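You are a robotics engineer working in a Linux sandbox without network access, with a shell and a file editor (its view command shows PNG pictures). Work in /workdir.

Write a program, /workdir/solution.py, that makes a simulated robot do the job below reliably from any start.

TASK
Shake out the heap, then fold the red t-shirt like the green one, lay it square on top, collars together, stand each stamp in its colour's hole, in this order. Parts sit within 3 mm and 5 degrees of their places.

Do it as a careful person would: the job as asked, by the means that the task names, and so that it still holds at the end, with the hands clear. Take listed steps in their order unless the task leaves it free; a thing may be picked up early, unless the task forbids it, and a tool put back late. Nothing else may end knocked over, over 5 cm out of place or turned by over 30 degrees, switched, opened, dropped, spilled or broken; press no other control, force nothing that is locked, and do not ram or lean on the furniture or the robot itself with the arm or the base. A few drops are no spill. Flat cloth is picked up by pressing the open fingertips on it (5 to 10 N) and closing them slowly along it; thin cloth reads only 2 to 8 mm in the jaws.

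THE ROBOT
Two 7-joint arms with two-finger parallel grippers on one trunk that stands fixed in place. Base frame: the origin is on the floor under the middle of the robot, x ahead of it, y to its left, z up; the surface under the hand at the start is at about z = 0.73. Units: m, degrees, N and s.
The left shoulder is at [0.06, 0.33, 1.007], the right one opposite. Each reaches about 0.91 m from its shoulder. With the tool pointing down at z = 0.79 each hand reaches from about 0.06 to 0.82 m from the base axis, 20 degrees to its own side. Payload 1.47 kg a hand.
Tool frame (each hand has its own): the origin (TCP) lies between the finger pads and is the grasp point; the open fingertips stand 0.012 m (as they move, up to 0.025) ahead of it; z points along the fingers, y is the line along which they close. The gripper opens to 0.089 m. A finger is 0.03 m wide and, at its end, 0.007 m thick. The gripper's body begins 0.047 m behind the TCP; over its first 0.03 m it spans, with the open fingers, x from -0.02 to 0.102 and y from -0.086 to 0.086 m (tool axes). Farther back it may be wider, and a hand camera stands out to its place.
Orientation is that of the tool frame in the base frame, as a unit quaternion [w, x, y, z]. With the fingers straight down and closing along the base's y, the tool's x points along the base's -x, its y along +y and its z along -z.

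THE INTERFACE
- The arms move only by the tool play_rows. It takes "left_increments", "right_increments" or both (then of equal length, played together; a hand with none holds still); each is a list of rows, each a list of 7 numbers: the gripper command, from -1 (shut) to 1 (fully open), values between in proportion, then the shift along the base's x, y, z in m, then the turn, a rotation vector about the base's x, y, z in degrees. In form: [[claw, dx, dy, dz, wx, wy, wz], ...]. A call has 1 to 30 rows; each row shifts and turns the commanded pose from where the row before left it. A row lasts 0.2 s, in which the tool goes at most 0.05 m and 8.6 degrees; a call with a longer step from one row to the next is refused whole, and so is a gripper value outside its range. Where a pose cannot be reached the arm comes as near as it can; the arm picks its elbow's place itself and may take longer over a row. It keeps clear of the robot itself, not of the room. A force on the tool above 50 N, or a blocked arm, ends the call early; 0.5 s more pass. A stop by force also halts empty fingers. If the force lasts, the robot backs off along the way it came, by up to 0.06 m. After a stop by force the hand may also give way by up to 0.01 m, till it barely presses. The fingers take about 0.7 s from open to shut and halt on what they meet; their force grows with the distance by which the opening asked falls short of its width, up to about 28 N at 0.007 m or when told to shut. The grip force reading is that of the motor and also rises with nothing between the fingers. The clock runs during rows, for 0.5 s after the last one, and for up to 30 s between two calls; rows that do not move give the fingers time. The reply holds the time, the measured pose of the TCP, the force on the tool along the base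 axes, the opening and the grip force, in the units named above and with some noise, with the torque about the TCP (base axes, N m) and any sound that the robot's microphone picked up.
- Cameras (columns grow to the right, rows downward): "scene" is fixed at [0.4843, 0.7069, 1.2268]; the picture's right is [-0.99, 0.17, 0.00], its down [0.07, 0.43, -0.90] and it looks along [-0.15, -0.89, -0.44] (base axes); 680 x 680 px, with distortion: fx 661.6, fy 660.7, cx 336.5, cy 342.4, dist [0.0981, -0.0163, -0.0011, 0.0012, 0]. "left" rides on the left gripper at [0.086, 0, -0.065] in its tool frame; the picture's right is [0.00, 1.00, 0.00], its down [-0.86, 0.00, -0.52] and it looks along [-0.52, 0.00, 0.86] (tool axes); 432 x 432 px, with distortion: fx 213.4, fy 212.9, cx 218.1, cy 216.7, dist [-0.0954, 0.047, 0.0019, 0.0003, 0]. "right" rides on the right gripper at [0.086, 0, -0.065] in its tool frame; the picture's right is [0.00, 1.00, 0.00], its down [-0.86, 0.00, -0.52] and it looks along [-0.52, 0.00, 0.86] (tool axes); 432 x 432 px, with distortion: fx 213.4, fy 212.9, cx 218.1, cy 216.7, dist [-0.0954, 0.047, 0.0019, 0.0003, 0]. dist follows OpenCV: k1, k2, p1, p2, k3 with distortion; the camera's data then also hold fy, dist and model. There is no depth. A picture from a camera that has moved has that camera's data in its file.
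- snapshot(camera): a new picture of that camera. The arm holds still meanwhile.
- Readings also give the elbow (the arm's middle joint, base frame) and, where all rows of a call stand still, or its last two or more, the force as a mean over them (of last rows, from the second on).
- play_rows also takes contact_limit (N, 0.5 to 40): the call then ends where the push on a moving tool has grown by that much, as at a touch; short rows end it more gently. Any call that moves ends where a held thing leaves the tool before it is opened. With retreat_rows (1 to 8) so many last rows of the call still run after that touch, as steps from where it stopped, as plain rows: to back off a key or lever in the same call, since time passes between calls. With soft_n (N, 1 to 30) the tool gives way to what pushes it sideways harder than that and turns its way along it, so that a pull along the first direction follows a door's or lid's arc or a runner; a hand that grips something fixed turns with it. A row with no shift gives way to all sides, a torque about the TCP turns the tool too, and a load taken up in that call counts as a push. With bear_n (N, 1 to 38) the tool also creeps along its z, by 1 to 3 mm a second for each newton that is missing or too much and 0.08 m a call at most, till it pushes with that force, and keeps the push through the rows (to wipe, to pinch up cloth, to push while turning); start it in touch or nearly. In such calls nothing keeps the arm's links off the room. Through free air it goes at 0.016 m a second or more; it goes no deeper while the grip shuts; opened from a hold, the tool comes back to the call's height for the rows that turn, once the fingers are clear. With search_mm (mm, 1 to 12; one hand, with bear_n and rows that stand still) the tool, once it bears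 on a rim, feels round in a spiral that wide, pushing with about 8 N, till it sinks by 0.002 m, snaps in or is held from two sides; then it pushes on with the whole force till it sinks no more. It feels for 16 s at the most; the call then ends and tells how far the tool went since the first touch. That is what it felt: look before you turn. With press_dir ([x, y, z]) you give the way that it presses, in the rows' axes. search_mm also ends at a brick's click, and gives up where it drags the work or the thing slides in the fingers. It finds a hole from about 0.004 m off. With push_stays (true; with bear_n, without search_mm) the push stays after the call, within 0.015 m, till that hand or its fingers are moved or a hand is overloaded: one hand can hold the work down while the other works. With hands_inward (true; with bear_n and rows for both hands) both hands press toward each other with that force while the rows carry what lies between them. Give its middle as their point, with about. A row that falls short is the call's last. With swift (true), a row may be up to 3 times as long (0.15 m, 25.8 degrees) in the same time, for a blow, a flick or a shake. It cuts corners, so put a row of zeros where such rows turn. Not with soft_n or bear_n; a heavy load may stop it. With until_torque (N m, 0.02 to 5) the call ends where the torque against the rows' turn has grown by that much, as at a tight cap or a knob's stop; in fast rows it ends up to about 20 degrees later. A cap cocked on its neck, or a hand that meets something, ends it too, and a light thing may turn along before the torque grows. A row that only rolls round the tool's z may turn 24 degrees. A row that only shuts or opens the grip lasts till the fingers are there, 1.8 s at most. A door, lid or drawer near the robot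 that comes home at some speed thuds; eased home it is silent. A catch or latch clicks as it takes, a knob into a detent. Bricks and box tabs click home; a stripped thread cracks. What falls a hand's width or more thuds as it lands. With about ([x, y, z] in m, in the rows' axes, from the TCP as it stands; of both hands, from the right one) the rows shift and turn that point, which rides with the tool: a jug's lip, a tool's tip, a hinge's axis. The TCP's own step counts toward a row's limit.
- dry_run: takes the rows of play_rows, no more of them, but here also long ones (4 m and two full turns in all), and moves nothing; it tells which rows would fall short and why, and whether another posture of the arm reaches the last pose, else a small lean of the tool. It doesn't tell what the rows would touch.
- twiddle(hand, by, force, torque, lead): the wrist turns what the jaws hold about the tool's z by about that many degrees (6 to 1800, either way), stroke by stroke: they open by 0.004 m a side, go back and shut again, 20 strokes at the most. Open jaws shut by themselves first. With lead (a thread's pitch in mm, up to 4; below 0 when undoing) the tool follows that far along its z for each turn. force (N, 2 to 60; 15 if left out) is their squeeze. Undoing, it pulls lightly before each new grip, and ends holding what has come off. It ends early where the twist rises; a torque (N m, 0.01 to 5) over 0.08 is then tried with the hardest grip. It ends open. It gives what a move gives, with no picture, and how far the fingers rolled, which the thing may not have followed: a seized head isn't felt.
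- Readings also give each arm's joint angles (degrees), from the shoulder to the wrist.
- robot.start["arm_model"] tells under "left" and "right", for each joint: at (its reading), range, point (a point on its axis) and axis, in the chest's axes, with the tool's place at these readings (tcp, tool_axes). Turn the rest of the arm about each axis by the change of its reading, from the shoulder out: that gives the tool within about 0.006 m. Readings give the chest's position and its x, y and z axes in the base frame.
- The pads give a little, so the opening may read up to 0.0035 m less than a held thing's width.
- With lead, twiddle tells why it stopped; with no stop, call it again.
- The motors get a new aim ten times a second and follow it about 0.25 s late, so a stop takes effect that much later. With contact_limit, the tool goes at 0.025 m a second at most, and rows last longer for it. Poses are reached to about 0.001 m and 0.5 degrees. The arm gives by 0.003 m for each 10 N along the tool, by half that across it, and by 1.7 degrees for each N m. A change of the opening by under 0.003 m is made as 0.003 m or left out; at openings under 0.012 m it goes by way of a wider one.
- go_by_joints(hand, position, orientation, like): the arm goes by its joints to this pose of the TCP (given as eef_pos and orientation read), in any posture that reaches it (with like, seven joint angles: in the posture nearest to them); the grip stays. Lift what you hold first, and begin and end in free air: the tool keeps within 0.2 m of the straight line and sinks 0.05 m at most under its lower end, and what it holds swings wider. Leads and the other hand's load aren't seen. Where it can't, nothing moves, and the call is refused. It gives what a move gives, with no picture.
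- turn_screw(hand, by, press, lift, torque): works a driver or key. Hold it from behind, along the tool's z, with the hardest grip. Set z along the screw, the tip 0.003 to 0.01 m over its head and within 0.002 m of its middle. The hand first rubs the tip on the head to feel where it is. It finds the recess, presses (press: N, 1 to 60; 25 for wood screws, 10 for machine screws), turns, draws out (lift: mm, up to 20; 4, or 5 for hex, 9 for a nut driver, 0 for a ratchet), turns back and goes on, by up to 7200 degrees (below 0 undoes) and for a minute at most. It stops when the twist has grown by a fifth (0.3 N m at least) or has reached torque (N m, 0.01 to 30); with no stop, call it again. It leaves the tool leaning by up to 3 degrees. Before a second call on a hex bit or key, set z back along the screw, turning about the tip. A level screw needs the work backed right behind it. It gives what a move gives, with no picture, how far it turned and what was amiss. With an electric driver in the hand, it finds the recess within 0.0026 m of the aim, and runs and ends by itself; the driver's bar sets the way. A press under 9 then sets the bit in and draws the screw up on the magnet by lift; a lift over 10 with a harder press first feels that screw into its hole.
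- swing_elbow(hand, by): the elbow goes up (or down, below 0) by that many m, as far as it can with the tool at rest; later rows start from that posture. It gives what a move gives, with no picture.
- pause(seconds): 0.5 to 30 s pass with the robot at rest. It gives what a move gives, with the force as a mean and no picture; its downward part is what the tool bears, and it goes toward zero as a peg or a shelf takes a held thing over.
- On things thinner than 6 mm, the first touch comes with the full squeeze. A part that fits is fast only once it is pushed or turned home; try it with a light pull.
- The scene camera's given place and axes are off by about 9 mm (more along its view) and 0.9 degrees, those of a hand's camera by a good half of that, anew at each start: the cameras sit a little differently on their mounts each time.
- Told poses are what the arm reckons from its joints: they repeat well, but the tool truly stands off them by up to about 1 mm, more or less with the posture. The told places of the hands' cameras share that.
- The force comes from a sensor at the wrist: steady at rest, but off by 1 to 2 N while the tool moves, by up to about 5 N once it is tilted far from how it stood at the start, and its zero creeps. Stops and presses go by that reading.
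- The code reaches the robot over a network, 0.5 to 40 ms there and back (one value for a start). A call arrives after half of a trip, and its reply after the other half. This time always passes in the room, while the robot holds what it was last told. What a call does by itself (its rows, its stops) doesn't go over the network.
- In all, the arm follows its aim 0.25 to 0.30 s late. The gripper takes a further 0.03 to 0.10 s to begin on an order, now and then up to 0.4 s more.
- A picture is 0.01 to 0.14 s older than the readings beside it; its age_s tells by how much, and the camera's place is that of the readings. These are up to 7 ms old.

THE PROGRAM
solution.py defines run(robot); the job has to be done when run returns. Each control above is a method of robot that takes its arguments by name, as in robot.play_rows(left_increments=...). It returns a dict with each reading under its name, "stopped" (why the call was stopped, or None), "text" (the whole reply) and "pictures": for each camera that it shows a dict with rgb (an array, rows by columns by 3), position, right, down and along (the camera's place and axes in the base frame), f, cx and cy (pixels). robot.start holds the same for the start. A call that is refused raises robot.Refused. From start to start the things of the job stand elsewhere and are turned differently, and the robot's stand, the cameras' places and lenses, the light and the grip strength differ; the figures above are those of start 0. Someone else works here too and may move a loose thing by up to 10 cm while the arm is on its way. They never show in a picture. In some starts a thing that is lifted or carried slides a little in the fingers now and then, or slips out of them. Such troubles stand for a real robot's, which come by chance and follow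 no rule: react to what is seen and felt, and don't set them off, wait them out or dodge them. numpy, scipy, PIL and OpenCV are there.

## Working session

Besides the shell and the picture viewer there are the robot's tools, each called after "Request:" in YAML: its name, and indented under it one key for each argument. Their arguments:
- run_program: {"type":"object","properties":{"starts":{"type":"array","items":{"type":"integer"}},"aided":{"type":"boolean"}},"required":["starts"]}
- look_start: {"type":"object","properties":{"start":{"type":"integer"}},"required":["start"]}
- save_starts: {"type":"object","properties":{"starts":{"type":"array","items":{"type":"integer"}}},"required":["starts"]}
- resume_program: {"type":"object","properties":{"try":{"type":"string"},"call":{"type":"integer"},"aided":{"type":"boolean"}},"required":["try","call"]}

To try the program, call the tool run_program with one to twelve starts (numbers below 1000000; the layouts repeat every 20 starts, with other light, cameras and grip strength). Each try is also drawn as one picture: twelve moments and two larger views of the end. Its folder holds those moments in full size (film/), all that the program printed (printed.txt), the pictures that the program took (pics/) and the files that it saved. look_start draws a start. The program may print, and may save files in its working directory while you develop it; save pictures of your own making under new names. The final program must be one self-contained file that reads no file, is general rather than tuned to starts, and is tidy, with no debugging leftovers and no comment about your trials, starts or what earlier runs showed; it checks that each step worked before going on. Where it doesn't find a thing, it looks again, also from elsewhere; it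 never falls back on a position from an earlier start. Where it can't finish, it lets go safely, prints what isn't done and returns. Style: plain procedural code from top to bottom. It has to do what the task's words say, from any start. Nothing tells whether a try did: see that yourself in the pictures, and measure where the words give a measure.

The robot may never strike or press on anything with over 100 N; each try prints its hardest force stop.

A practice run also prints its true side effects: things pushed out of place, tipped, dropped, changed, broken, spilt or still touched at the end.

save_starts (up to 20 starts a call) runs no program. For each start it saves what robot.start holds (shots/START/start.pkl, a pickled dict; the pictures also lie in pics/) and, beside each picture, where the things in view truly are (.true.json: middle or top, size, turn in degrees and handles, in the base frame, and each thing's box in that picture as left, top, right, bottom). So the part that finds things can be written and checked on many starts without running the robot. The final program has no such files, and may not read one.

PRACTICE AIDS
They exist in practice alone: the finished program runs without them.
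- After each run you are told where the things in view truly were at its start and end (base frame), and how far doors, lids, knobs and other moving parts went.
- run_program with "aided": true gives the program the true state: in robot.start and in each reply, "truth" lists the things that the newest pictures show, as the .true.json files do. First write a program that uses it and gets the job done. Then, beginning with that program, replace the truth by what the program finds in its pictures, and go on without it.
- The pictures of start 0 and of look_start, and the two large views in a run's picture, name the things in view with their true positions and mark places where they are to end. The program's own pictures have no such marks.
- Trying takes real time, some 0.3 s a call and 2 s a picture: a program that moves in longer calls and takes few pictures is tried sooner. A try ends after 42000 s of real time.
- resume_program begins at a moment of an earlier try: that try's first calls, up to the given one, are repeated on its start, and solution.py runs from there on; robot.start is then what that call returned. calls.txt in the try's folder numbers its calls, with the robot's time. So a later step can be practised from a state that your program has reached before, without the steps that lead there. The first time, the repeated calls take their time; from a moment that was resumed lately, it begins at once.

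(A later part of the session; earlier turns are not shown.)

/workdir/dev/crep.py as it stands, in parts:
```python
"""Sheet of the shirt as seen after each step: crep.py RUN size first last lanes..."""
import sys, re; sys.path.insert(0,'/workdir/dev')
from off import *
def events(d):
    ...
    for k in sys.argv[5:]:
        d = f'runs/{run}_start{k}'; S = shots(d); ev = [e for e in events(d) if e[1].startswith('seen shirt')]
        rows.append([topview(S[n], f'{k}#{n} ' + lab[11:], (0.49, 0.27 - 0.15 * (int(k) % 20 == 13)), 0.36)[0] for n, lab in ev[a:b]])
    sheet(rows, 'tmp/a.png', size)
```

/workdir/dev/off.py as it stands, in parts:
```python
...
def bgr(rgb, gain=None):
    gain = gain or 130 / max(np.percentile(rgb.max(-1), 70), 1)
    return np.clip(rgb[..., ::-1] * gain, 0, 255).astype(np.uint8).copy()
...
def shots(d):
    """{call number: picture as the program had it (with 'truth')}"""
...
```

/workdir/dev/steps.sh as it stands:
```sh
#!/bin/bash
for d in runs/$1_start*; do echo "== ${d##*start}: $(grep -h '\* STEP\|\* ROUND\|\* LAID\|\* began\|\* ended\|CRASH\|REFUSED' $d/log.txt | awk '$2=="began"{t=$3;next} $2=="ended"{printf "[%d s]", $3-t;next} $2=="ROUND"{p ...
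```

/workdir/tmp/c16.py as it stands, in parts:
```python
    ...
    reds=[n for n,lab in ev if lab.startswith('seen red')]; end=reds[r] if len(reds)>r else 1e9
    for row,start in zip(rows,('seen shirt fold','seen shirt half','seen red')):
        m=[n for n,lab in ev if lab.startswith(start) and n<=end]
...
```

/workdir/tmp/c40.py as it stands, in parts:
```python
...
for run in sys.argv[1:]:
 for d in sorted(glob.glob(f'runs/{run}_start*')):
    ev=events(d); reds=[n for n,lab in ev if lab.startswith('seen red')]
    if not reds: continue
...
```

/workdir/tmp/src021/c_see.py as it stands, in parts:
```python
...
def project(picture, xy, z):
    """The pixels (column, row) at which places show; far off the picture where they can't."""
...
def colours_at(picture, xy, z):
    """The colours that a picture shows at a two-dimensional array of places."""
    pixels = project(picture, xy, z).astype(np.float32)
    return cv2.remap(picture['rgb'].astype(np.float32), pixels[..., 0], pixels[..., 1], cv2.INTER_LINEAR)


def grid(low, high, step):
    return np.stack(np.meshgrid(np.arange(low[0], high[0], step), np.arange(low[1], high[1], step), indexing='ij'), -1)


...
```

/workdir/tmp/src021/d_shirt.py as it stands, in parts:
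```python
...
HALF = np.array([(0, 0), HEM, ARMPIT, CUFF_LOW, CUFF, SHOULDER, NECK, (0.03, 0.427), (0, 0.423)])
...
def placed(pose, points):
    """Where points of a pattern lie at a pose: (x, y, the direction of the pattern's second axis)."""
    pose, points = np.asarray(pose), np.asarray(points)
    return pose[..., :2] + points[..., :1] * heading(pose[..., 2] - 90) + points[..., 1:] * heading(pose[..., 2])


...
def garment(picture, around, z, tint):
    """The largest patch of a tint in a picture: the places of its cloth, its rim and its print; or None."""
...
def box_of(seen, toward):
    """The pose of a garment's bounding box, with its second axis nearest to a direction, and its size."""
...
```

Request:
run_program:
  starts: [92,94,95,96,97,98,99,101,103,105,106,113]
  aided: true

```text
start 92: the program ran to its end; ended at 1105 s after 677 calls; force stops 0; side effects: none; picture: runs/021_start92/film.png
truly, at the start (base frame, m): red t-shirt middle [0.43, 0.153, 0.758], its own corners (two of the hem, then the upper outer ends) [[0.484, 0.116, 0.732], [0.485, 0.207, 0.732], [0.465, 0.243, 0.731], [0.445, 0.061, 0.731]], the middle of its top edge [0.343, 0.205, 0.732], 20% lying open; red peg stamp middle [0.651, -0.224, 0.758], turned -119.0 degrees; orange peg stamp middle [0.603, -0.155, 0.758], turned -61.0 degrees; yellow peg stamp middle [0.683, -0.353, 0.758], turned -71.0 degrees; green peg stamp middle [0.547, -0.098, 0.758], turned -79.0 degrees; blue peg stamp middle [0.564, -0.372, 0.758], turned -112.0 degrees; purple peg stamp middle [0.645, -0.11, 0.758], turned -95.0 degrees; folded green t-shirt middle [0.367, -0.268, 0.744], turned -91.0 degrees; gift tray middle [0.367, -0.245, 0.742], turned -90.0 degrees
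truly, at the end (base frame, m): red t-shirt middle [0.541, 0.188, 0.736], its own corners (two of the hem, then the upper outer ends) [[0.513, 0.447, 0.732], [0.651, 0.361, 0.75], [0.554, 0.026, 0.737], [0.308, 0.171, 0.731]], the middle of its top edge [0.499, -0.001, 0.732], 74% lying open; red peg stamp middle [0.651, -0.224, 0.758], turned -119.0 degrees; orange peg stamp middle [0.603, -0.155, 0.758], turned -61.0 degrees; yellow peg stamp middle [0.683, -0.353, 0.758], turned -71.0 degrees; green peg stamp middle [0.547, -0.098, 0.758], turned -79.0 degrees; blue peg stamp middle [0.564, -0.372, 0.758], turned -112.0 degrees; purple peg stamp middle [0.645, -0.11, 0.758], turned -95.0 degrees; folded green t-shirt middle [0.367, -0.268, 0.744], turned -91.0 degrees; gift tray middle [0.367, -0.245, 0.742], turned -90.0 degrees
Not done: the red t-shirt does not lie folded on the green one, so the stamps were left as they are.

start 94: the program ran to its end; ended at 1202 s after 768 calls; force stops 0; side effects: none; picture: runs/021_start94/film.png
truly, at the start (base frame, m): red t-shirt middle [0.414, 0.168, 0.758], its own corners (two of the hem, then the upper outer ends) [[0.362, 0.207, 0.732], [0.357, 0.115, 0.732], [0.376, 0.079, 0.731], [0.403, 0.26, 0.731]], the middle of its top edge [0.499, 0.112, 0.732], 21% lying open; red peg stamp middle [0.622, -0.221, 0.758], turned -123.0 degrees; orange peg stamp middle [0.651, -0.126, 0.758], turned -73.0 degrees; yellow peg stamp middle [0.631, -0.357, 0.758], turned -102.0 degrees; green peg stamp middle [0.585, -0.165, 0.758], turned -91.0 degrees; blue peg stamp middle [0.581, -0.357, 0.758], turned -114.0 degrees; purple peg stamp middle [0.619, -0.273, 0.758], turned -104.0 degrees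; folded green t-shirt middle [0.367, -0.268, 0.744], turned -91.0 degrees; gift tray middle [0.367, -0.245, 0.742], turned -90.0 degrees
truly, at the end (base frame, m): red t-shirt middle [0.353, -0.265, 0.767], its own corners (two of the hem, then the upper outer ends) [[0.471, -0.244, 0.766], [0.47, -0.302, 0.771], [0.382, -0.228, 0.779], [0.369, -0.315, 0.763]], the middle of its top edge [0.445, -0.248, 0.775], 27% lying open; red peg stamp middle [0.622, -0.221, 0.758], turned -123.0 degrees; orange peg stamp middle [0.651, -0.126, 0.758], turned -73.0 degrees; yellow peg stamp middle [0.631, -0.357, 0.758], turned -102.0 degrees; green peg stamp middle [0.585, -0.165, 0.758], turned -91.0 degrees; blue peg stamp middle [0.581, -0.357, 0.758], turned -114.0 degrees; purple peg stamp middle [0.619, -0.273, 0.758], turned -104.0 degrees; folded green t-shirt middle [0.367, -0.268, 0.744], turned -91.0 degrees; gift tray middle [0.367, -0.245, 0.742], turned -90.0 degrees
Done: the red t-shirt lies folded on the green one and the stamps stand in their holes.

start 95: the program ran to its end; ended at 1321 s after 829 calls; force stops 0; side effects: none; picture: runs/021_start95/film.png
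truly, at the start (base frame, m): red t-shirt middle [0.415, 0.145, 0.757], its own corners (two of the hem, then the upper outer ends) [[0.414, 0.134, 0.731], [0.443, 0.186, 0.731], [0.463, 0.22, 0.732], [0.369, 0.065, 0.731]], the middle of its top edge [0.511, 0.191, 0.733], 24% lying open; red peg stamp middle [0.648, -0.192, 0.758], turned -68.0 degrees; orange peg stamp middle [0.576, -0.123, 0.758], turned -80.0 degrees; yellow peg stamp middle [0.612, -0.259, 0.758], turned -74.0 degrees; green peg stamp middle [0.601, -0.205, 0.758], turned -81.0 degrees; blue peg stamp middle [0.682, -0.266, 0.758], turned -51.0 degrees; purple peg stamp middle [0.651, -0.144, 0.758], turned -103.0 degrees; folded green t-shirt middle [0.367, -0.268, 0.744], turned -91.0 degrees; gift tray middle [0.367, -0.245, 0.742], turned -90.0 degrees
truly, at the end (base frame, m): red t-shirt middle [0.354, -0.262, 0.767], its own corners (two of the hem, then the upper outer ends) [[0.446, -0.253, 0.774], [0.45, -0.307, 0.765], [0.425, -0.237, 0.773], [0.355, -0.287, 0.762]], the middle of its top edge [0.465, -0.241, 0.76], 28% lying open; red peg stamp middle [0.648, -0.192, 0.758], turned -68.0 degrees; orange peg stamp middle [0.576, -0.123, 0.758], turned -80.0 degrees; yellow peg stamp middle [0.612, -0.259, 0.758], turned -74.0 degrees; green peg stamp middle [0.601, -0.205, 0.758], turned -81.0 degrees; blue peg stamp middle [0.682, -0.266, 0.758], turned -51.0 degrees; purple peg stamp middle [0.651, -0.144, 0.758], turned -103.0 degrees; folded green t-shirt middle [0.367, -0.268, 0.744], turned -91.0 degrees; gift tray middle [0.367, -0.245, 0.742], turned -90.0 degrees
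Done: the red t-shirt lies folded on the green one and the stamps stand in their holes.

start 96: the program ran to its end; ended at 1283 s after 794 calls; force stops 0; side effects: none; picture: runs/021_start96/film.png
truly, at the start (base frame, m): red t-shirt middle [0.406, 0.164, 0.757], its own corners (two of the hem, then the upper outer ends) [[0.395, 0.162, 0.731], [0.451, 0.145, 0.731], [0.489, 0.132, 0.732], [0.318, 0.193, 0.731]], the middle of its top edge [0.47, 0.079, 0.733], 25% lying open; red peg stamp middle [0.65, -0.204, 0.758], turned -104.0 degrees; orange peg stamp middle [0.626, -0.124, 0.758], turned -82.0 degrees; yellow peg stamp middle [0.62, -0.386, 0.758], turned -102.0 degrees; green peg stamp middle [0.545, -0.171, 0.758], turned -102.0 degrees; blue peg stamp middle [0.649, -0.246, 0.758], turned -105.0 degrees; purple peg stamp middle [0.546, -0.091, 0.758], turned -64.0 degrees; folded green t-shirt middle [0.367, -0.268, 0.744], turned -91.0 degrees; gift tray middle [0.367, -0.245, 0.742], turned -90.0 degrees
truly, at the end (base frame, m): red t-shirt middle [0.55, 0.187, 0.734], its own corners (two of the hem, then the upper outer ends) [[0.809, 0.273, 0.74], [0.711, 0.013, 0.749], [0.384, 0.101, 0.745], [0.507, 0.351, 0.731]], the middle of its top edge [0.359, 0.229, 0.734], 90% lying open; red peg stamp middle [0.65, -0.204, 0.758], turned -104.0 degrees; orange peg stamp middle [0.626, -0.124, 0.758], turned -82.0 degrees; yellow peg stamp middle [0.62, -0.386, 0.758], turned -102.0 degrees; green peg stamp middle [0.596, -0.224, 0.741], turned -26.0 degrees; blue peg stamp middle [0.649, -0.246, 0.758], turned -105.0 degrees; purple peg stamp middle [0.533, -0.141, 0.741], turned -18.0 degrees; folded green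 t-shirt middle [0.368, -0.268, 0.744], turned -91.0 degrees; gift tray middle [0.367, -0.245, 0.742], turned -90.0 degrees
Not done: the red t-shirt does not lie folded on the green one, so the stamps were left as they are.

start 97: the program ran to its end; ended at 1180 s after 740 calls; force stops 0; side effects: none; picture: runs/021_start97/film.png
truly, at the start (base frame, m): red t-shirt middle [0.426, 0.144, 0.757], its own corners (two of the hem, then the upper outer ends) [[0.433, 0.135, 0.731], [0.421, 0.193, 0.731], [0.415, 0.232, 0.732], [0.442, 0.053, 0.731]], the middle of its top edge [0.471, 0.241, 0.733], 24% lying open; red peg stamp middle [0.604, -0.331, 0.758], turned -73.0 degrees; orange peg stamp middle [0.576, -0.109, 0.758], turned -80.0 degrees; yellow peg stamp middle [0.539, -0.425, 0.758], turned -106.0 degrees; green peg stamp middle [0.658, -0.154, 0.758], turned -85.0 degrees; blue peg stamp middle [0.65, -0.315, 0.758], turned -74.0 degrees; purple peg stamp middle [0.624, -0.099, 0.758], turned -59.0 degrees; folded green t-shirt middle [0.367, -0.268, 0.744], turned -91.0 degrees; gift tray middle [0.367, -0.245, 0.742], turned -90.0 degrees
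truly, at the end (base frame, m): red t-shirt middle [0.521, 0.229, 0.735], its own corners (two of the hem, then the upper outer ends) [[0.536, 0.489, 0.734], [0.667, 0.377, 0.735], [0.464, 0.119, 0.754], [0.282, 0.255, 0.731]], the middle of its top edge [0.436, 0.046, 0.732], 78% lying open; red peg stamp middle [0.604, -0.331, 0.758], turned -73.0 degrees; orange peg stamp middle [0.576, -0.109, 0.758], turned -80.0 degrees; yellow peg stamp middle [0.539, -0.425, 0.758], turned -106.0 degrees; green peg stamp middle [0.658, -0.154, 0.758], turned -85.0 degrees; blue peg stamp middle [0.65, -0.315, 0.758], turned -74.0 degrees; purple peg stamp middle [0.624, -0.099, 0.758], turned -59.0 degrees; folded green t-shirt middle [0.367, -0.268, 0.744], turned -91.0 degrees; gift tray middle [0.367, -0.245, 0.742], turned -90.0 degrees
Not done: the red t-shirt does not lie folded on the green one, so the stamps were left as they are.

start 98: the program ran to its end; ended at 1218 s after 757 calls; force stops 0; side effects: none; picture: runs/021_start98/film.png
truly, at the start (base frame, m): red t-shirt middle [0.426, 0.15, 0.758], its own corners (two of the hem, then the upper outer ends) [[0.459, 0.093, 0.732], [0.499, 0.176, 0.732], [0.496, 0.217, 0.731], [0.401, 0.061, 0.731]], the middle of its top edge [0.369, 0.235, 0.732], 20% lying open; red peg stamp middle [0.678, -0.279, 0.758], turned -129.0 degrees; orange peg stamp middle [0.626, -0.157, 0.758], turned -128.0 degrees; yellow peg stamp middle [0.621, -0.348, 0.758], turned -96.0 degrees; green peg stamp middle [0.57, -0.12, 0.758], turned -58.0 degrees; blue peg stamp middle [0.682, -0.19, 0.758], turned -84.0 degrees; purple peg stamp middle [0.635, -0.095, 0.758], turned -75.0 degrees;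 folded green t-shirt middle [0.367, -0.268, 0.744], turned -91.0 degrees; gift tray middle [0.367, -0.245, 0.742], turned -90.0 degrees
truly, at the end (base frame, m): red t-shirt middle [0.362, -0.273, 0.766], its own corners (two of the hem, then the upper outer ends) [[0.459, -0.219, 0.771], [0.459, -0.36, 0.751], [0.448, -0.387, 0.756], [0.354, -0.164, 0.766]], the middle of its top edge [0.468, -0.249, 0.765], 33% lying open; red peg stamp middle [0.678, -0.279, 0.758], turned -129.0 degrees; orange peg stamp middle [0.626, -0.157, 0.758], turned -128.0 degrees; yellow peg stamp middle [0.621, -0.348, 0.758], turned -96.0 degrees; green peg stamp middle [0.57, -0.12, 0.758], turned -58.0 degrees; blue peg stamp middle [0.682, -0.19, 0.758], turned -84.0 degrees; purple peg stamp middle [0.635, -0.095, 0.758], turned -75.0 degrees; folded green t-shirt middle [0.367, -0.268, 0.744], turned -91.0 degrees; gift tray middle [0.367, -0.245, 0.742], turned -90.0 degrees
Not done: the red t-shirt lies on the green one, but not neatly.

start 99: the program ran to its end; ended at 1114 s after 698 calls; force stops 0; side effects: none; picture: runs/021_start99/film.png
truly, at the start (base frame, m): red t-shirt middle [0.432, 0.155, 0.758], its own corners (two of the hem, then the upper outer ends) [[0.492, 0.131, 0.732], [0.472, 0.22, 0.732], [0.445, 0.25, 0.731], [0.467, 0.069, 0.731]], the middle of its top edge [0.335, 0.186, 0.732], 20% lying open; red peg stamp middle [0.616, -0.172, 0.758], turned -65.0 degrees; orange peg stamp middle [0.682, -0.13, 0.758], turned -63.0 degrees; yellow peg stamp middle [0.672, -0.263, 0.758], turned -113.0 degrees; green peg stamp middle [0.605, -0.238, 0.758], turned -114.0 degrees; blue peg stamp middle [0.676, -0.333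, 0.758], turned -89.0 degrees; purple peg stamp middle [0.54, -0.176, 0.758], turned -93.0 degrees; folded green t-shirt middle [0.367, -0.268, 0.744], turned -91.0 degrees; gift tray middle [0.367, -0.245, 0.742], turned -90.0 degrees
truly, at the end (base frame, m): red t-shirt middle [0.363, -0.267, 0.769], its own corners (two of the hem, then the upper outer ends) [[0.465, -0.239, 0.763], [0.449, -0.304, 0.762], [0.444, -0.291, 0.776], [0.371, -0.208, 0.763]], the middle of its top edge [0.469, -0.25, 0.767], 26% lying open; red peg stamp middle [0.616, -0.172, 0.758], turned -65.0 degrees; orange peg stamp middle [0.682, -0.13, 0.758], turned -63.0 degrees; yellow peg stamp middle [0.672, -0.263, 0.758], turned -113.0 degrees; green peg stamp middle [0.605, -0.238, 0.758], turned -114.0 degrees; blue peg stamp middle [0.676, -0.333, 0.758], turned -89.0 degrees; purple peg stamp middle [0.54, -0.176, 0.758], turned -93.0 degrees; folded green t-shirt middle [0.367, -0.268, 0.744], turned -91.0 degrees; gift tray middle [0.367, -0.245, 0.742], turned -90.0 degrees
Done: the red t-shirt lies folded on the green one and the stamps stand in their holes.

start 101: the program ran to its end; ended at 1118 s after 692 calls; force stops 0; side effects: none; picture: runs/021_start101/film.png
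truly, at the start (base frame, m): red t-shirt middle [0.419, 0.15, 0.758], its own corners (two of the hem, then the upper outer ends) [[0.406, 0.085, 0.732], [0.491, 0.122, 0.732], [0.515, 0.154, 0.731], [0.341, 0.099, 0.731]], the middle of its top edge [0.431, 0.251, 0.732], 20% lying open; red peg stamp middle [0.674, -0.138, 0.758], turned -116.0 degrees; orange peg stamp middle [0.596, -0.18, 0.758], turned -115.0 degrees; yellow peg stamp middle [0.611, -0.41, 0.758], turned -53.0 degrees; green peg stamp middle [0.647, -0.181, 0.758], turned -102.0 degrees; blue peg stamp middle [0.67, -0.327, 0.758], turned -118.0 degrees; purple peg stamp middle [0.574, -0.279, 0.758], turned -124.0 degrees; folded green t-shirt middle [0.367, -0.268, 0.744], turned -91.0 degrees; gift tray middle [0.367, -0.245, 0.742], turned -90.0 degrees
truly, at the end (base frame, m): red t-shirt middle [0.361, -0.265, 0.768], its own corners (two of the hem, then the upper outer ends) [[0.441, -0.235, 0.779], [0.447, -0.298, 0.774], [0.431, -0.317, 0.783], [0.407, -0.186, 0.765]], the middle of its top edge [0.467, -0.262, 0.761], 27% lying open; red peg stamp middle [0.674, -0.138, 0.758], turned -116.0 degrees; orange peg stamp middle [0.596, -0.18, 0.758], turned -115.0 degrees; yellow peg stamp middle [0.611, -0.41, 0.758], turned -53.0 degrees; green peg stamp middle [0.647, -0.181, 0.758], turned -102.0 degrees; blue peg stamp middle [0.67, -0.327, 0.758], turned -118.0 degrees; purple peg stamp middle [0.574, -0.279, 0.758], turned -124.0 degrees; folded green t-shirt middle [0.367, -0.268, 0.744], turned -91.0 degrees; gift tray middle [0.367, -0.245, 0.742], turned -90.0 degrees
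Done: the red t-shirt lies folded on the green one and the stamps stand in their holes.

start 103: the program ran to its end; ended at 1323 s after 834 calls; force stops 0; side effects: none; picture: runs/021_start103/film.png
truly, at the start (base frame, m): red t-shirt middle [0.426, 0.15, 0.758], its own corners (two of the hem, then the upper outer ends) [[0.455, 0.091, 0.732], [0.5, 0.171, 0.732], [0.499, 0.212, 0.731], [0.394, 0.062, 0.731]], the middle of its top edge [0.374, 0.238, 0.732], 20% lying open; red peg stamp middle [0.61, -0.21, 0.758], turned -121.0 degrees; orange peg stamp middle [0.632, -0.151, 0.758], turned -101.0 degrees; yellow peg stamp middle [0.666, -0.366, 0.758], turned -96.0 degrees; green peg stamp middle [0.634, -0.105, 0.758], turned -56.0 degrees; blue peg stamp middle [0.66, -0.217, 0.758], turned -57.0 degrees; purple peg stamp middle [0.55, -0.267, 0.758], turned -120.0 degrees; folded green t-shirt middle [0.367, -0.268, 0.744], turned -91.0 degrees; gift tray middle [0.367, -0.245, 0.742], turned -90.0 degrees
truly, at the end (base frame, m): red t-shirt middle [0.358, -0.27, 0.769], its own corners (two of the hem, then the upper outer ends) [[0.44, -0.257, 0.766], [0.449, -0.315, 0.772], [0.433, -0.291, 0.773], [0.392, -0.225, 0.764]], the middle of its top edge [0.464, -0.261, 0.756], 27% lying open; red peg stamp middle [0.61, -0.21, 0.758], turned -121.0 degrees; orange peg stamp middle [0.632, -0.151, 0.758], turned -101.0 degrees; yellow peg stamp middle [0.666, -0.366, 0.758], turned -96.0 degrees; green peg stamp middle [0.634, -0.105, 0.758], turned -56.0 degrees; blue peg stamp middle [0.66, -0.217, 0.758], turned -57.0 degrees; purple peg stamp middle [0.55, -0.267, 0.758], turned -120.0 degrees; folded green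 t-shirt middle [0.367, -0.268, 0.744], turned -91.0 degrees; gift tray middle [0.367, -0.245, 0.742], turned -90.0 degrees
Not done: the red t-shirt lies on the green one, but not neatly.

start 105: the program ran to its end; ended at 1253 s after 773 calls; force stops 0; side effects: none; picture: runs/021_start105/film.png
truly, at the start (base frame, m): red t-shirt middle [0.438, 0.165, 0.757], its own corners (two of the hem, then the upper outer ends) [[0.446, 0.172, 0.731], [0.389, 0.158, 0.731], [0.35, 0.149, 0.732], [0.527, 0.186, 0.731]], the middle of its top edge [0.338, 0.204, 0.733], 24% lying open; red peg stamp middle [0.622, -0.308, 0.758], turned -60.0 degrees; orange peg stamp middle [0.607, -0.135, 0.758], turned -109.0 degrees; yellow peg stamp middle [0.672, -0.285, 0.758], turned -65.0 degrees; green peg stamp middle [0.663, -0.197, 0.758], turned -120.0 degrees; blue peg stamp middle [0.659, -0.378, 0.758], turned -113.0 degrees; purple peg stamp middle [0.618, -0.256, 0.758], turned -79.0 degrees; folded green t-shirt middle [0.367, -0.268, 0.744], turned -91.0 degrees; gift tray middle [0.367, -0.245, 0.742], turned -90.0 degrees
truly, at the end (base frame, m): red t-shirt middle [0.354, -0.265, 0.769], its own corners (two of the hem, then the upper outer ends) [[0.425, -0.251, 0.782], [0.437, -0.299, 0.774], [0.428, -0.285, 0.77], [0.377, -0.174, 0.763]], the middle of its top edge [0.459, -0.248, 0.757], 27% lying open; red peg stamp middle [0.622, -0.308, 0.758], turned -60.0 degrees; orange peg stamp middle [0.607, -0.135, 0.758], turned -109.0 degrees; yellow peg stamp middle [0.672, -0.285, 0.758], turned -65.0 degrees; green peg stamp middle [0.663, -0.197, 0.758], turned -120.0 degrees; blue peg stamp middle [0.659, -0.378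, 0.758], turned -113.0 degrees; purple peg stamp middle [0.618, -0.256, 0.758], turned -79.0 degrees; folded green t-shirt middle [0.367, -0.268, 0.744], turned -91.0 degrees; gift tray middle [0.367, -0.245, 0.742], turned -90.0 degrees
Not done: the red t-shirt lies on the green one, but not neatly.

start 106: the program ran to its end; ended at 1197 s after 746 calls; force stops 0; side effects: none; picture: runs/021_start106/film.png
truly, at the start (base frame, m): red t-shirt middle [0.413, 0.167, 0.758], its own corners (two of the hem, then the upper outer ends) [[0.356, 0.199, 0.732], [0.364, 0.107, 0.732], [0.387, 0.074, 0.731], [0.389, 0.257, 0.731]], the middle of its top edge [0.505, 0.123, 0.732], 20% lying open; red peg stamp middle [0.667, -0.193, 0.758], turned -106.0 degrees; orange peg stamp middle [0.581, -0.105, 0.758], turned -109.0 degrees; yellow peg stamp middle [0.624, -0.354, 0.758], turned -78.0 degrees; green peg stamp middle [0.642, -0.127, 0.758], turned -74.0 degrees; blue peg stamp middle [0.581, -0.297, 0.758], turned -112.0 degrees; purple peg stamp middle [0.543, -0.234, 0.758], turned -88.0 degrees; folded green t-shirt middle [0.367, -0.268, 0.744], turned -91.0 degrees; gift tray middle [0.367, -0.245, 0.742], turned -90.0 degrees
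truly, at the end (base frame, m): red t-shirt middle [0.36, -0.261, 0.768], its own corners (two of the hem, then the upper outer ends) [[0.468, -0.234, 0.761], [0.454, -0.308, 0.765], [0.427, -0.251, 0.769], [0.365, -0.243, 0.763]], the middle of its top edge [0.466, -0.243, 0.764], 28% lying open; red peg stamp middle [0.667, -0.193, 0.758], turned -106.0 degrees; orange peg stamp middle [0.581, -0.105, 0.758], turned -109.0 degrees; yellow peg stamp middle [0.624, -0.354, 0.758], turned -78.0 degrees; green peg stamp middle [0.642, -0.127, 0.758], turned -74.0 degrees; blue peg stamp middle [0.581, -0.297, 0.758], turned -112.0 degrees; purple peg stamp middle [0.543, -0.234, 0.758], turned -88.0 degrees; folded green t-shirt middle [0.367, -0.268, 0.744], turned -91.0 degrees; gift tray middle [0.367, -0.245, 0.742], turned -90.0 degrees
Done: the red t-shirt lies folded on the green one and the stamps stand in their holes.

start 113: the program ran to its end; ended at 1310 s after 811 calls; force stops 0; side effects: none; picture: runs/021_start113/film.png
truly, at the start (base frame, m): red t-shirt middle [0.438, -0.047, 0.757], its own corners (two of the hem, then the upper outer ends) [[0.448, -0.047, 0.731], [0.396, -0.02, 0.731], [0.361, -0.001, 0.732], [0.519, -0.09, 0.731]], the middle of its top edge [0.388, 0.048, 0.733], 25% lying open; red peg stamp middle [0.674, -0.532, 0.758], turned -102.0 degrees; orange peg stamp middle [0.596, -0.331, 0.758], turned -73.0 degrees; yellow peg stamp middle [0.571, -0.586, 0.758], turned -121.0 degrees; green peg stamp middle [0.662, -0.432, 0.758], turned -88.0 degrees; blue peg stamp middle [0.549, -0.486, 0.758], turned -53.0 degrees; purple peg stamp middle [0.597, -0.478, 0.758], turned -76.0 degrees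; folded green t-shirt middle [0.368, -0.468, 0.744], turned -91.0 degrees; gift tray middle [0.367, -0.445, 0.742], turned -90.0 degrees
truly, at the end (base frame, m): red t-shirt middle [0.352, -0.466, 0.77], its own corners (two of the hem, then the upper outer ends) [[0.465, -0.45, 0.775], [0.458, -0.482, 0.775], [0.419, -0.518, 0.776], [0.359, -0.501, 0.763]], the middle of its top edge [0.449, -0.446, 0.785], 26% lying open; red peg stamp middle [0.674, -0.532, 0.758], turned -102.0 degrees; orange peg stamp middle [0.596, -0.331, 0.758], turned -73.0 degrees; yellow peg stamp middle [0.571, -0.586, 0.758], turned -121.0 degrees; green peg stamp middle [0.662, -0.432, 0.758], turned -88.0 degrees; blue peg stamp middle [0.549, -0.486, 0.758], turned -53.0 degrees; purple peg stamp middle [0.597, -0.478, 0.758], turned -76.0 degrees; gift tray middle [0.367, -0.445, 0.742], turned -90.0 degrees
Done: the red t-shirt lies folded on the green one and the stamps stand in their holes.
```

```bash
cd /workdir; bash dev/steps.sh 021; for d in runs/021_start*; do echo == $d; grep -h '\* HALF\|\* LAID\|FOLDED 3' $d/log.txt | sed 's/  \* //; s/array//g' | awk '$1=="HALF"{printf "%s %s ",$2,$3;next} $1=="FOLDED"{sub(/.*\]\), \(/,""); printf "%s ",$0;next}{print}' | cut -c1-200; echo; done | grep -v '^$'
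cat > tmp/c42.py <<'E'
"""Per pile: strip, two peeks of the half fold, packet, carry peek, pile: c42.py size RUN arc first last"""
import sys; sys.path.insert(0,'/workdir/dev')
from crep import *
def crisp(im,label):
    im=np.uint8(255*(im/255.)**0.65)
    grey=cv2.GaussianBlur(im,(0,0),1.2).astype(float); im=np.uint8(np.clip(grey+1.5*(grey-cv2.GaussianBlur(grey,(0,0),8)),0,255))
    im=cv2.resize(im,(326,326)); cv2.putText(im,label,(3,24),0,0.8,(0,255,255),2); return im
def upright(p,pose,half,z,label,res=0.0008):
    return crisp(bgr(colours_at(p,placed(pose,grid((-half,-half),(half,half),res)[::-1,:,::-1]),z)),label)
def crop(p,xyz,r,label):
    u,v=project(p,np.array(xyz[:2]),xyz[2]).astype(int); u,v=np.clip((u,v),r,680-r)
    return crisp(bgr(cv2.resize(p['rgb'][v-r:v+r,u-r:u+r],(400,400),interpolation=cv2.INTER_CUBIC)),label)
cols=[]; run=sys.argv[2]
for d in sorted(glob.glob(f'runs/{run}_start*')):
    ev=events(d); S=None; txt=open(d+'/log.txt').read(); k=d.split('start')[1]; dy=-0.15*(int(k)%20==13)
    halves=re.findall(r'\* HALF (\w+) ([\d.]+)',txt); hi=[i for i,(n,lab) in enumerate(ev) if lab.startswith('seen shirt half')]
    for (arc,stroke),i in zip(halves,hi):
        if arc not in sys.argv[3]: continue
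        nxt=[(n,lab) for n,lab in ev[i+1:] ]; reds=[j for j,(n,lab) in enumerate(nxt) if lab.startswith('seen red') or lab.startswith('seen shirt')]
        S=S or shots(d); mids=[n for n,lab in ev[max(i-4,0):i] if lab.startswith('peek mid')]
        if len(mids)<2: continue
        col=[crop(S[mids[0]],(0.46,0.0+dy,0.80),90,f'{k} {arc} {stroke}'),crop(S[mids[1]],(0.5,0.10+dy,0.78),100,'')]
        g=garment(S[ev[i][0]],(0.5,0.15),0.734,'red'); col.append(upright(S[ev[i][0]],box_of(g,67)[0],0.14,0.738,''))
        if reds and nxt[reds[0]][1].startswith('seen red'):
            m=[n for n,lab in nxt[:reds[0]] if lab.startswith('peek mid')]; n=nxt[reds[0]][0]
            col.append(crop(S[m[0]],(0.46,0.1+dy,0.92),140,''))
            c=np.mean(list(S[n]['rings'].values()),0)-(0,0.14); col.append(upright(S[n],np.r_[c,0],0.14,0.766,''))
        else: col+=[np.zeros((326,326,3),np.uint8)]*2
        cols.append(np.vstack(col))
print(len(cols)); im=np.hstack(cols[int(sys.argv[4]):int(sys.argv[5])]); s=int(sys.argv[1])/326
cv2.imwrite('tmp/a.png',cv2.resize(im,None,fx=s,fy=s,interpolation=cv2.INTER_AREA))
E
python3 tmp/c42.py 200 021 H 0 10
```

```text
== 101: | rope rope diagonal corner shoulders rope rope diagonal shoulders tail side(n) hem side fold fold half pile LAID | tray rope rope diagonal hem side fold fold half pile LAID [4855 s]
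== 103: | rope rope diagonal shoulders rope rope diagonal corner shoulders tail hem rope rope diagonal shoulders side side fold fold half pile LAID | tray rope rope diagonal shoulders side fold fold half pile LAID [5766 s]
== 105: | rope rope diagonal corner side(n) hem side side hem(n) shoulders side hem(n) shoulders hem side hem(n) shoulders side fold fold half pile LAID | tray rope rope diagonal hem side fold fold half pile LAID [5563 s]
== 106: | rope rope diagonal shoulders side fold fold half pile LAID | tray rope rope diagonal side fold fold half pile LAID | tray rope rope diagonal hem side fold fold half pile LAID [5149 s]
== 113: | rope rope diagonal shoulders side side hem(n) shoulders side hem shoulders side side hem(n) shoulders side fold fold half pile LAID | tray rope rope diagonal hem side hem(n) shoulders side fold fold half pile LAID [5714 s]
== 92: | rope rope diagonal shoulders side side fold fold half(X) half pile LAID | tray rope rope diagonal corner shoulders hem side side hem(n) shoulders side hem(n) shoulders side fold [4774 s]
== 94: | rope rope diagonal shoulders side fold fold half pile LAID | tray rope rope diagonal shoulders side fold fold half pile LAID | tray rope rope diagonal hem side fold fold half pile LAID [5323 s]
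== 95: | rope rope diagonal shoulders hem side side fold fold half pile LAID | tray rope rope diagonal corner side(n) hem side fold fold half pile LAID | tray rope rope diagonal hem side fold fold half pile LAID [5789 s]
== 96: | rope rope diagonal shoulders hem side side hem(n) shoulders side hem(n) shoulders side hem(n) rope rope diagonal shoulders side side fold fold half pile LAID | tray rope rope diagonal corner rope rope diagonal corner [5736 s]
== 97: | rope rope diagonal shoulders hem side side fold fold half pile LAID | tray rope rope diagonal hem side fold fold half pile LAID | tray rope rope diagonal hem side fold [5499 s]
== 98: | rope rope diagonal corner rope rope diagonal shoulders rope rope diagonal corner side(n) hem(n) shoulders side side fold fold half pile LAID | tray rope rope diagonal hem side fold fold half pile LAID [5313 s]
== 99: | rope rope diagonal shoulders side fold fold | rope rope diagonal shoulders side fold fold half pile LAID | tray rope rope diagonal hem side fold fold half pile LAID [4671 s]
== runs/021_start101
L 0.045 [0.1802, 0.2229])) 1001 LAID [1.12 1.2  0.95 0.99 0.94 1.19 0.99] [0.018  0.0099 0.0099 0.0059] [0.2096 0.2367] [ 0.0012 -0.0261]
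H 0.045 [0.1785, 0.2288])) 1347 LAID [0.62 0.5  0.07 0.92 0.24 0.16 0.68] [0.0077 0.0064 0.0099 0.0063] [0.1977 0.2309] [-0.003   0.0019]
== runs/021_start103
L 0.025 [0.1767, 0.219 ])) 1276 LAID [1.   0.73 0.01 1.14 0.96 0.95 0.79] [0.0055 0.0019 0.0159 0.0084] [0.2019 0.228 ] [ 0.0011 -0.0208]
H 0.025 [0.1771, 0.2317])) 1150 LAID [1.46 0.92 1.26 1.23 0.26 0.04 0.73] [0.0234 0.0049 0.     0.0061] [0.2053 0.2373] [-0.0001  0.0009]
== runs/021_start105
H 0.045 [0.1765, 0.2214])) 1320 LAID [1.84 2.47 0.53 1.49 1.76 0.24 0.71] [0.0295 0.0103 0.0219 0.0108] [0.2315 0.241 ] [-0.0043  0.003 ]
H 0.045 [0.191, 0.227])) 1420 LAID [1.1  1.   0.53 1.36 0.91 0.34 0.64] [ 0.0175 -0.0014  0.008   0.011 ] [0.2066 0.2307] [-0.0061 -0.0044]
== runs/021_start106
H 0.025 [0.1771, 0.2143])) 1296 LAID [0.75 0.11 0.6  0.77 0.08 0.41 0.63] [-0.0003 -0.002   0.0121  0.0055] [0.1915 0.2275] [-0.0016 -0.0088]
L 0.045 [0.1797, 0.2208])) 1229 LAID [0.98 0.67 0.41 0.78 0.42 0.78 0.67] [ 0.0157 -0.0039  0.004   0.0098] [0.2009 0.2234] [ 0.0058 -0.0162]
H 0.045 [0.1771, 0.2257])) 1411 LAID [1.13 0.8  0.33 0.82 1.19 0.5  0.64] [0.0038 0.0022 0.018  0.0062] [0.2028 0.2252] [-0.0109 -0.001 ]
== runs/021_start113
L 0.025 [0.1832, 0.2185])) 1491 LAID [1.48 1.15 0.15 0.93 0.44 1.08 0.89] [0.0054 0.0141 0.0236 0.0052] [0.2072 0.236 ] [ 0.0098 -0.0217]
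L 0.045 [0.1795, 0.2125])) 1482 LAID [0.73 0.19 0.28 0.72 0.72 1.06 0.74] [ 0.0003 -0.0041  0.0117  0.0074] [0.19   0.2235] [ 0.0044 -0.0228]
== runs/021_start92
H 0.045 H 0.025 [0.1813, 0.2244])) 1332 LAID [2.35 1.88 1.2  1.24 0.72 0.23 0.77] [0.0376 0.0065 0.0039 0.0007] [0.2214 0.2334] [0.0051 0.0001]
== runs/021_start94
H 0.025 [0.1838, 0.2322])) 1300 LAID [1.34 1.77 0.23 1.2  2.25 0.43 0.75] [0.0214 0.0105 0.0178 0.0066] [0.2181 0.2337] [-0.008   0.0052]
H 0.045 [0.1743, 0.221 ])) 1293 LAID [1.46 1.73 0.36 1.13 0.14 0.36 0.55] [0.0234 0.0101 0.0142 0.0063] [0.2172 0.2334] [-0.0071  0.0035]
L 0.025 [0.1784, 0.2157])) 1334 LAID [0.99 0.25 0.96 0.81 0.83 0.91 0.7 ] [-0.0033 -0.0029  0.0159  0.0087] [0.1921 0.2298] [-0.0061 -0.0191]
== runs/021_start95
H 0.025 [0.184 , 0.2267])) 1496 LAID [2.23 3.45 0.03 1.34 0.81 0.32 0.67] [ 0.0357 -0.0034  0.032   0.0061] [0.2483 0.2202] [-0.0067 -0.0022]
L 0.025 [0.1789, 0.2275])) 1407 LAID [0.87 0.93 0.16 0.85 0.43 1.21 0.93] [0.0139 0.0121 0.0001 0.0115] [0.1943 0.2423] [-0.0006 -0.0267]
H 0.025 [0.1765, 0.224 ])) 1577 LAID [1.01 0.74 0.01 0.79 1.16 0.7  0.64] [ 0.0055 -0.0015  0.0161  0.0108] [0.2022 0.2269] [-0.0132 -0.0081]
== runs/021_start96
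L 0.025 [0.1807, 0.2238])) 1183 LAID [1.11 1.37 0.59 1.19 1.45 1.4  0.94] [0.0138 0.0059 0.0178 0.0106] [0.2128 0.2383] [-0.0086 -0.0295]
== runs/021_start97
L 0.025 [0.1772, 0.2288])) 1449 LAID [0.92 0.72 0.24 0.95 0.08 1.26 0.86] [0.01   0.0147 0.0099 0.0084] [0.2   0.239] [ 0.0077 -0.0267]
H 0.045 [0.1791, 0.2375])) 1625 LAID [0.99 1.31 0.46 0.86 0.58 0.33 0.65] [0.0159 0.002  0.014  0.0101] [0.2114 0.2281] [ 0.0036 -0.0062]
== runs/021_start98
H 0.025 [0.1763, 0.2131])) 1349 LAID [0.67 0.33 0.37 0.83 0.75 0.23 0.58] [-0.0046  0.0046  0.008   0.0107] [0.184  0.2314] [-0.0004 -0.0051]
H 0.025 [0.1763, 0.2165])) 1374 LAID [3.24 3.49 1.34 1.59 0.47 0.5  0.6 ] [0.0518 0.0003 0.0159 0.0104] [0.2488 0.2389] [-0.0072 -0.0082]
== runs/021_start99
H 0.045 [0.1806, 0.2213])) 1464 LAID [1.46 0.88 0.81 0.78 0.18 0.28 0.62] [0.0233 0.002  0.0036 0.0099] [0.2027 0.226 ] [ 0.005  -0.0034]
H 0.025 [0.1717, 0.2127])) 1192 LAID [0.66 0.64 0.05 1.03 1.   0.32 0.72] [0.0097 0.0105 0.0101 0.0046] [0.1987 0.2329] [-0.0058 -0.0039]
16
```

View /workdir/tmp/a.png

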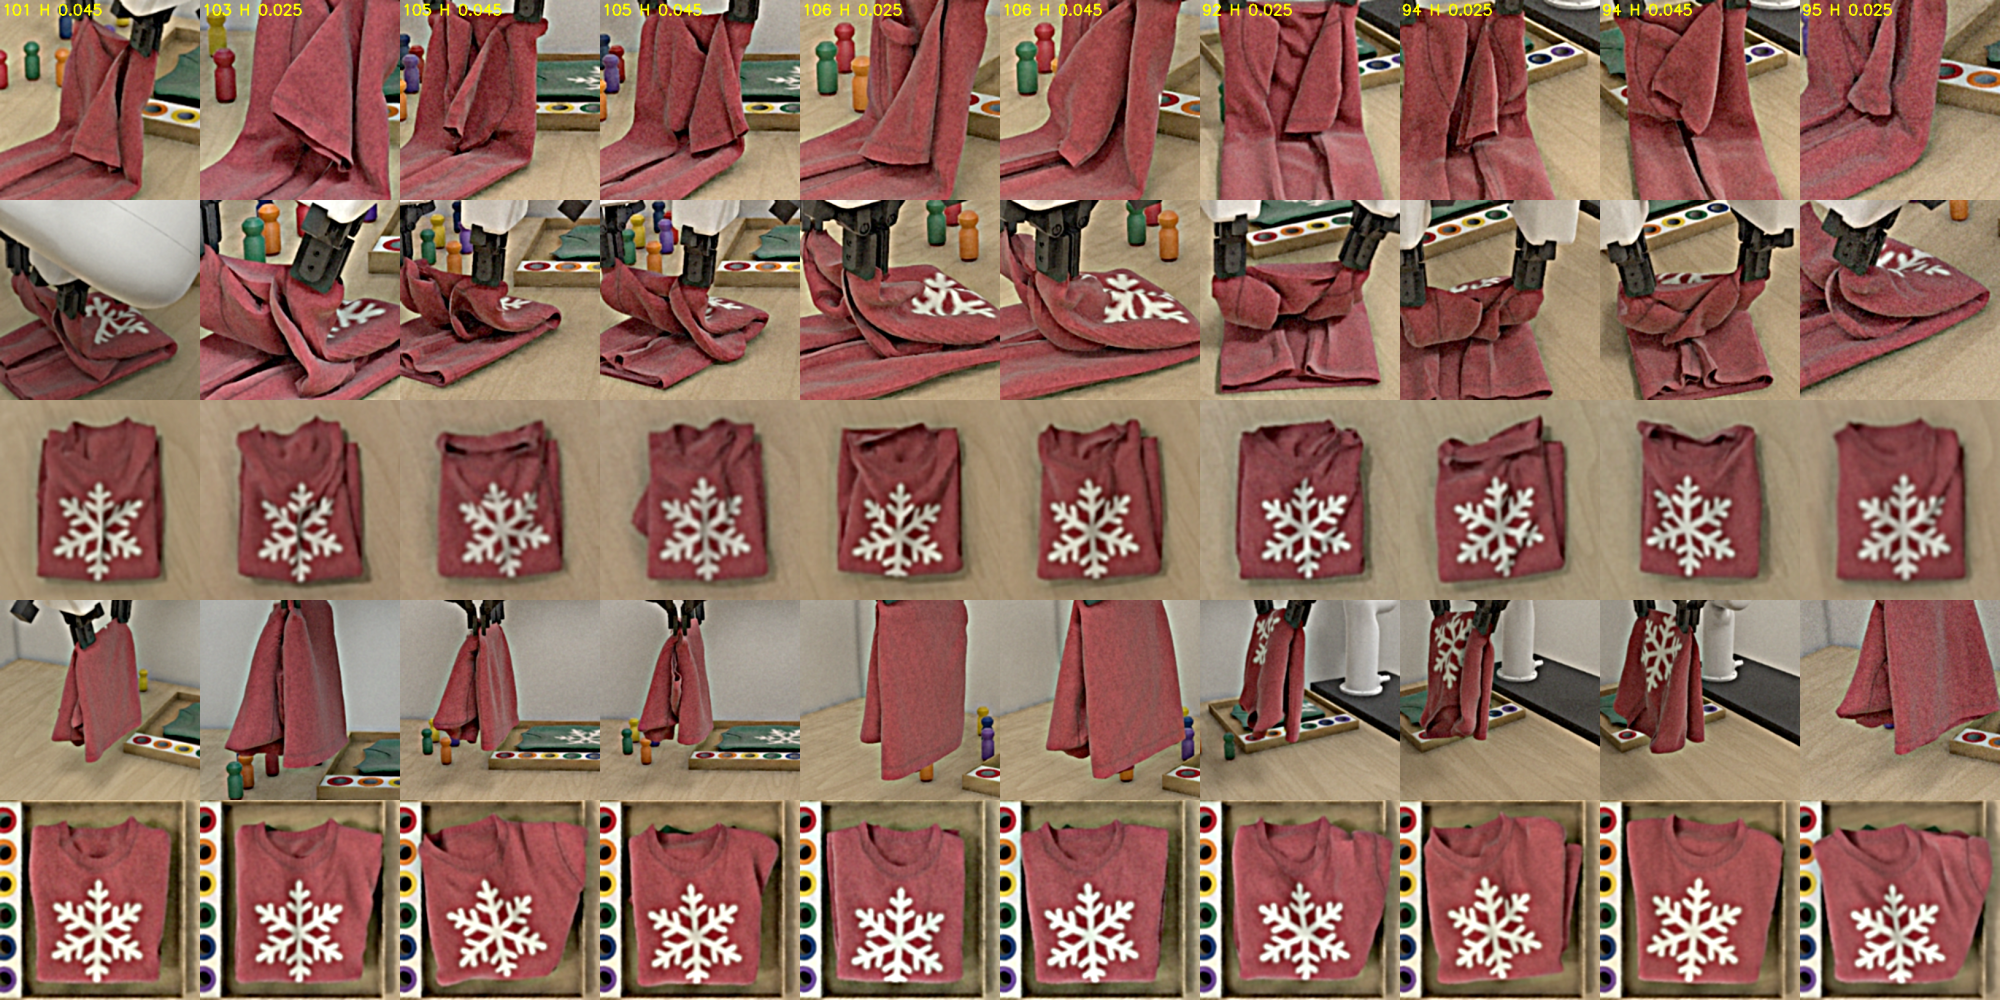

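```bash
cd /workdir; python3 tmp/c42.py 220 021 L 0 9
```

```text
9
```

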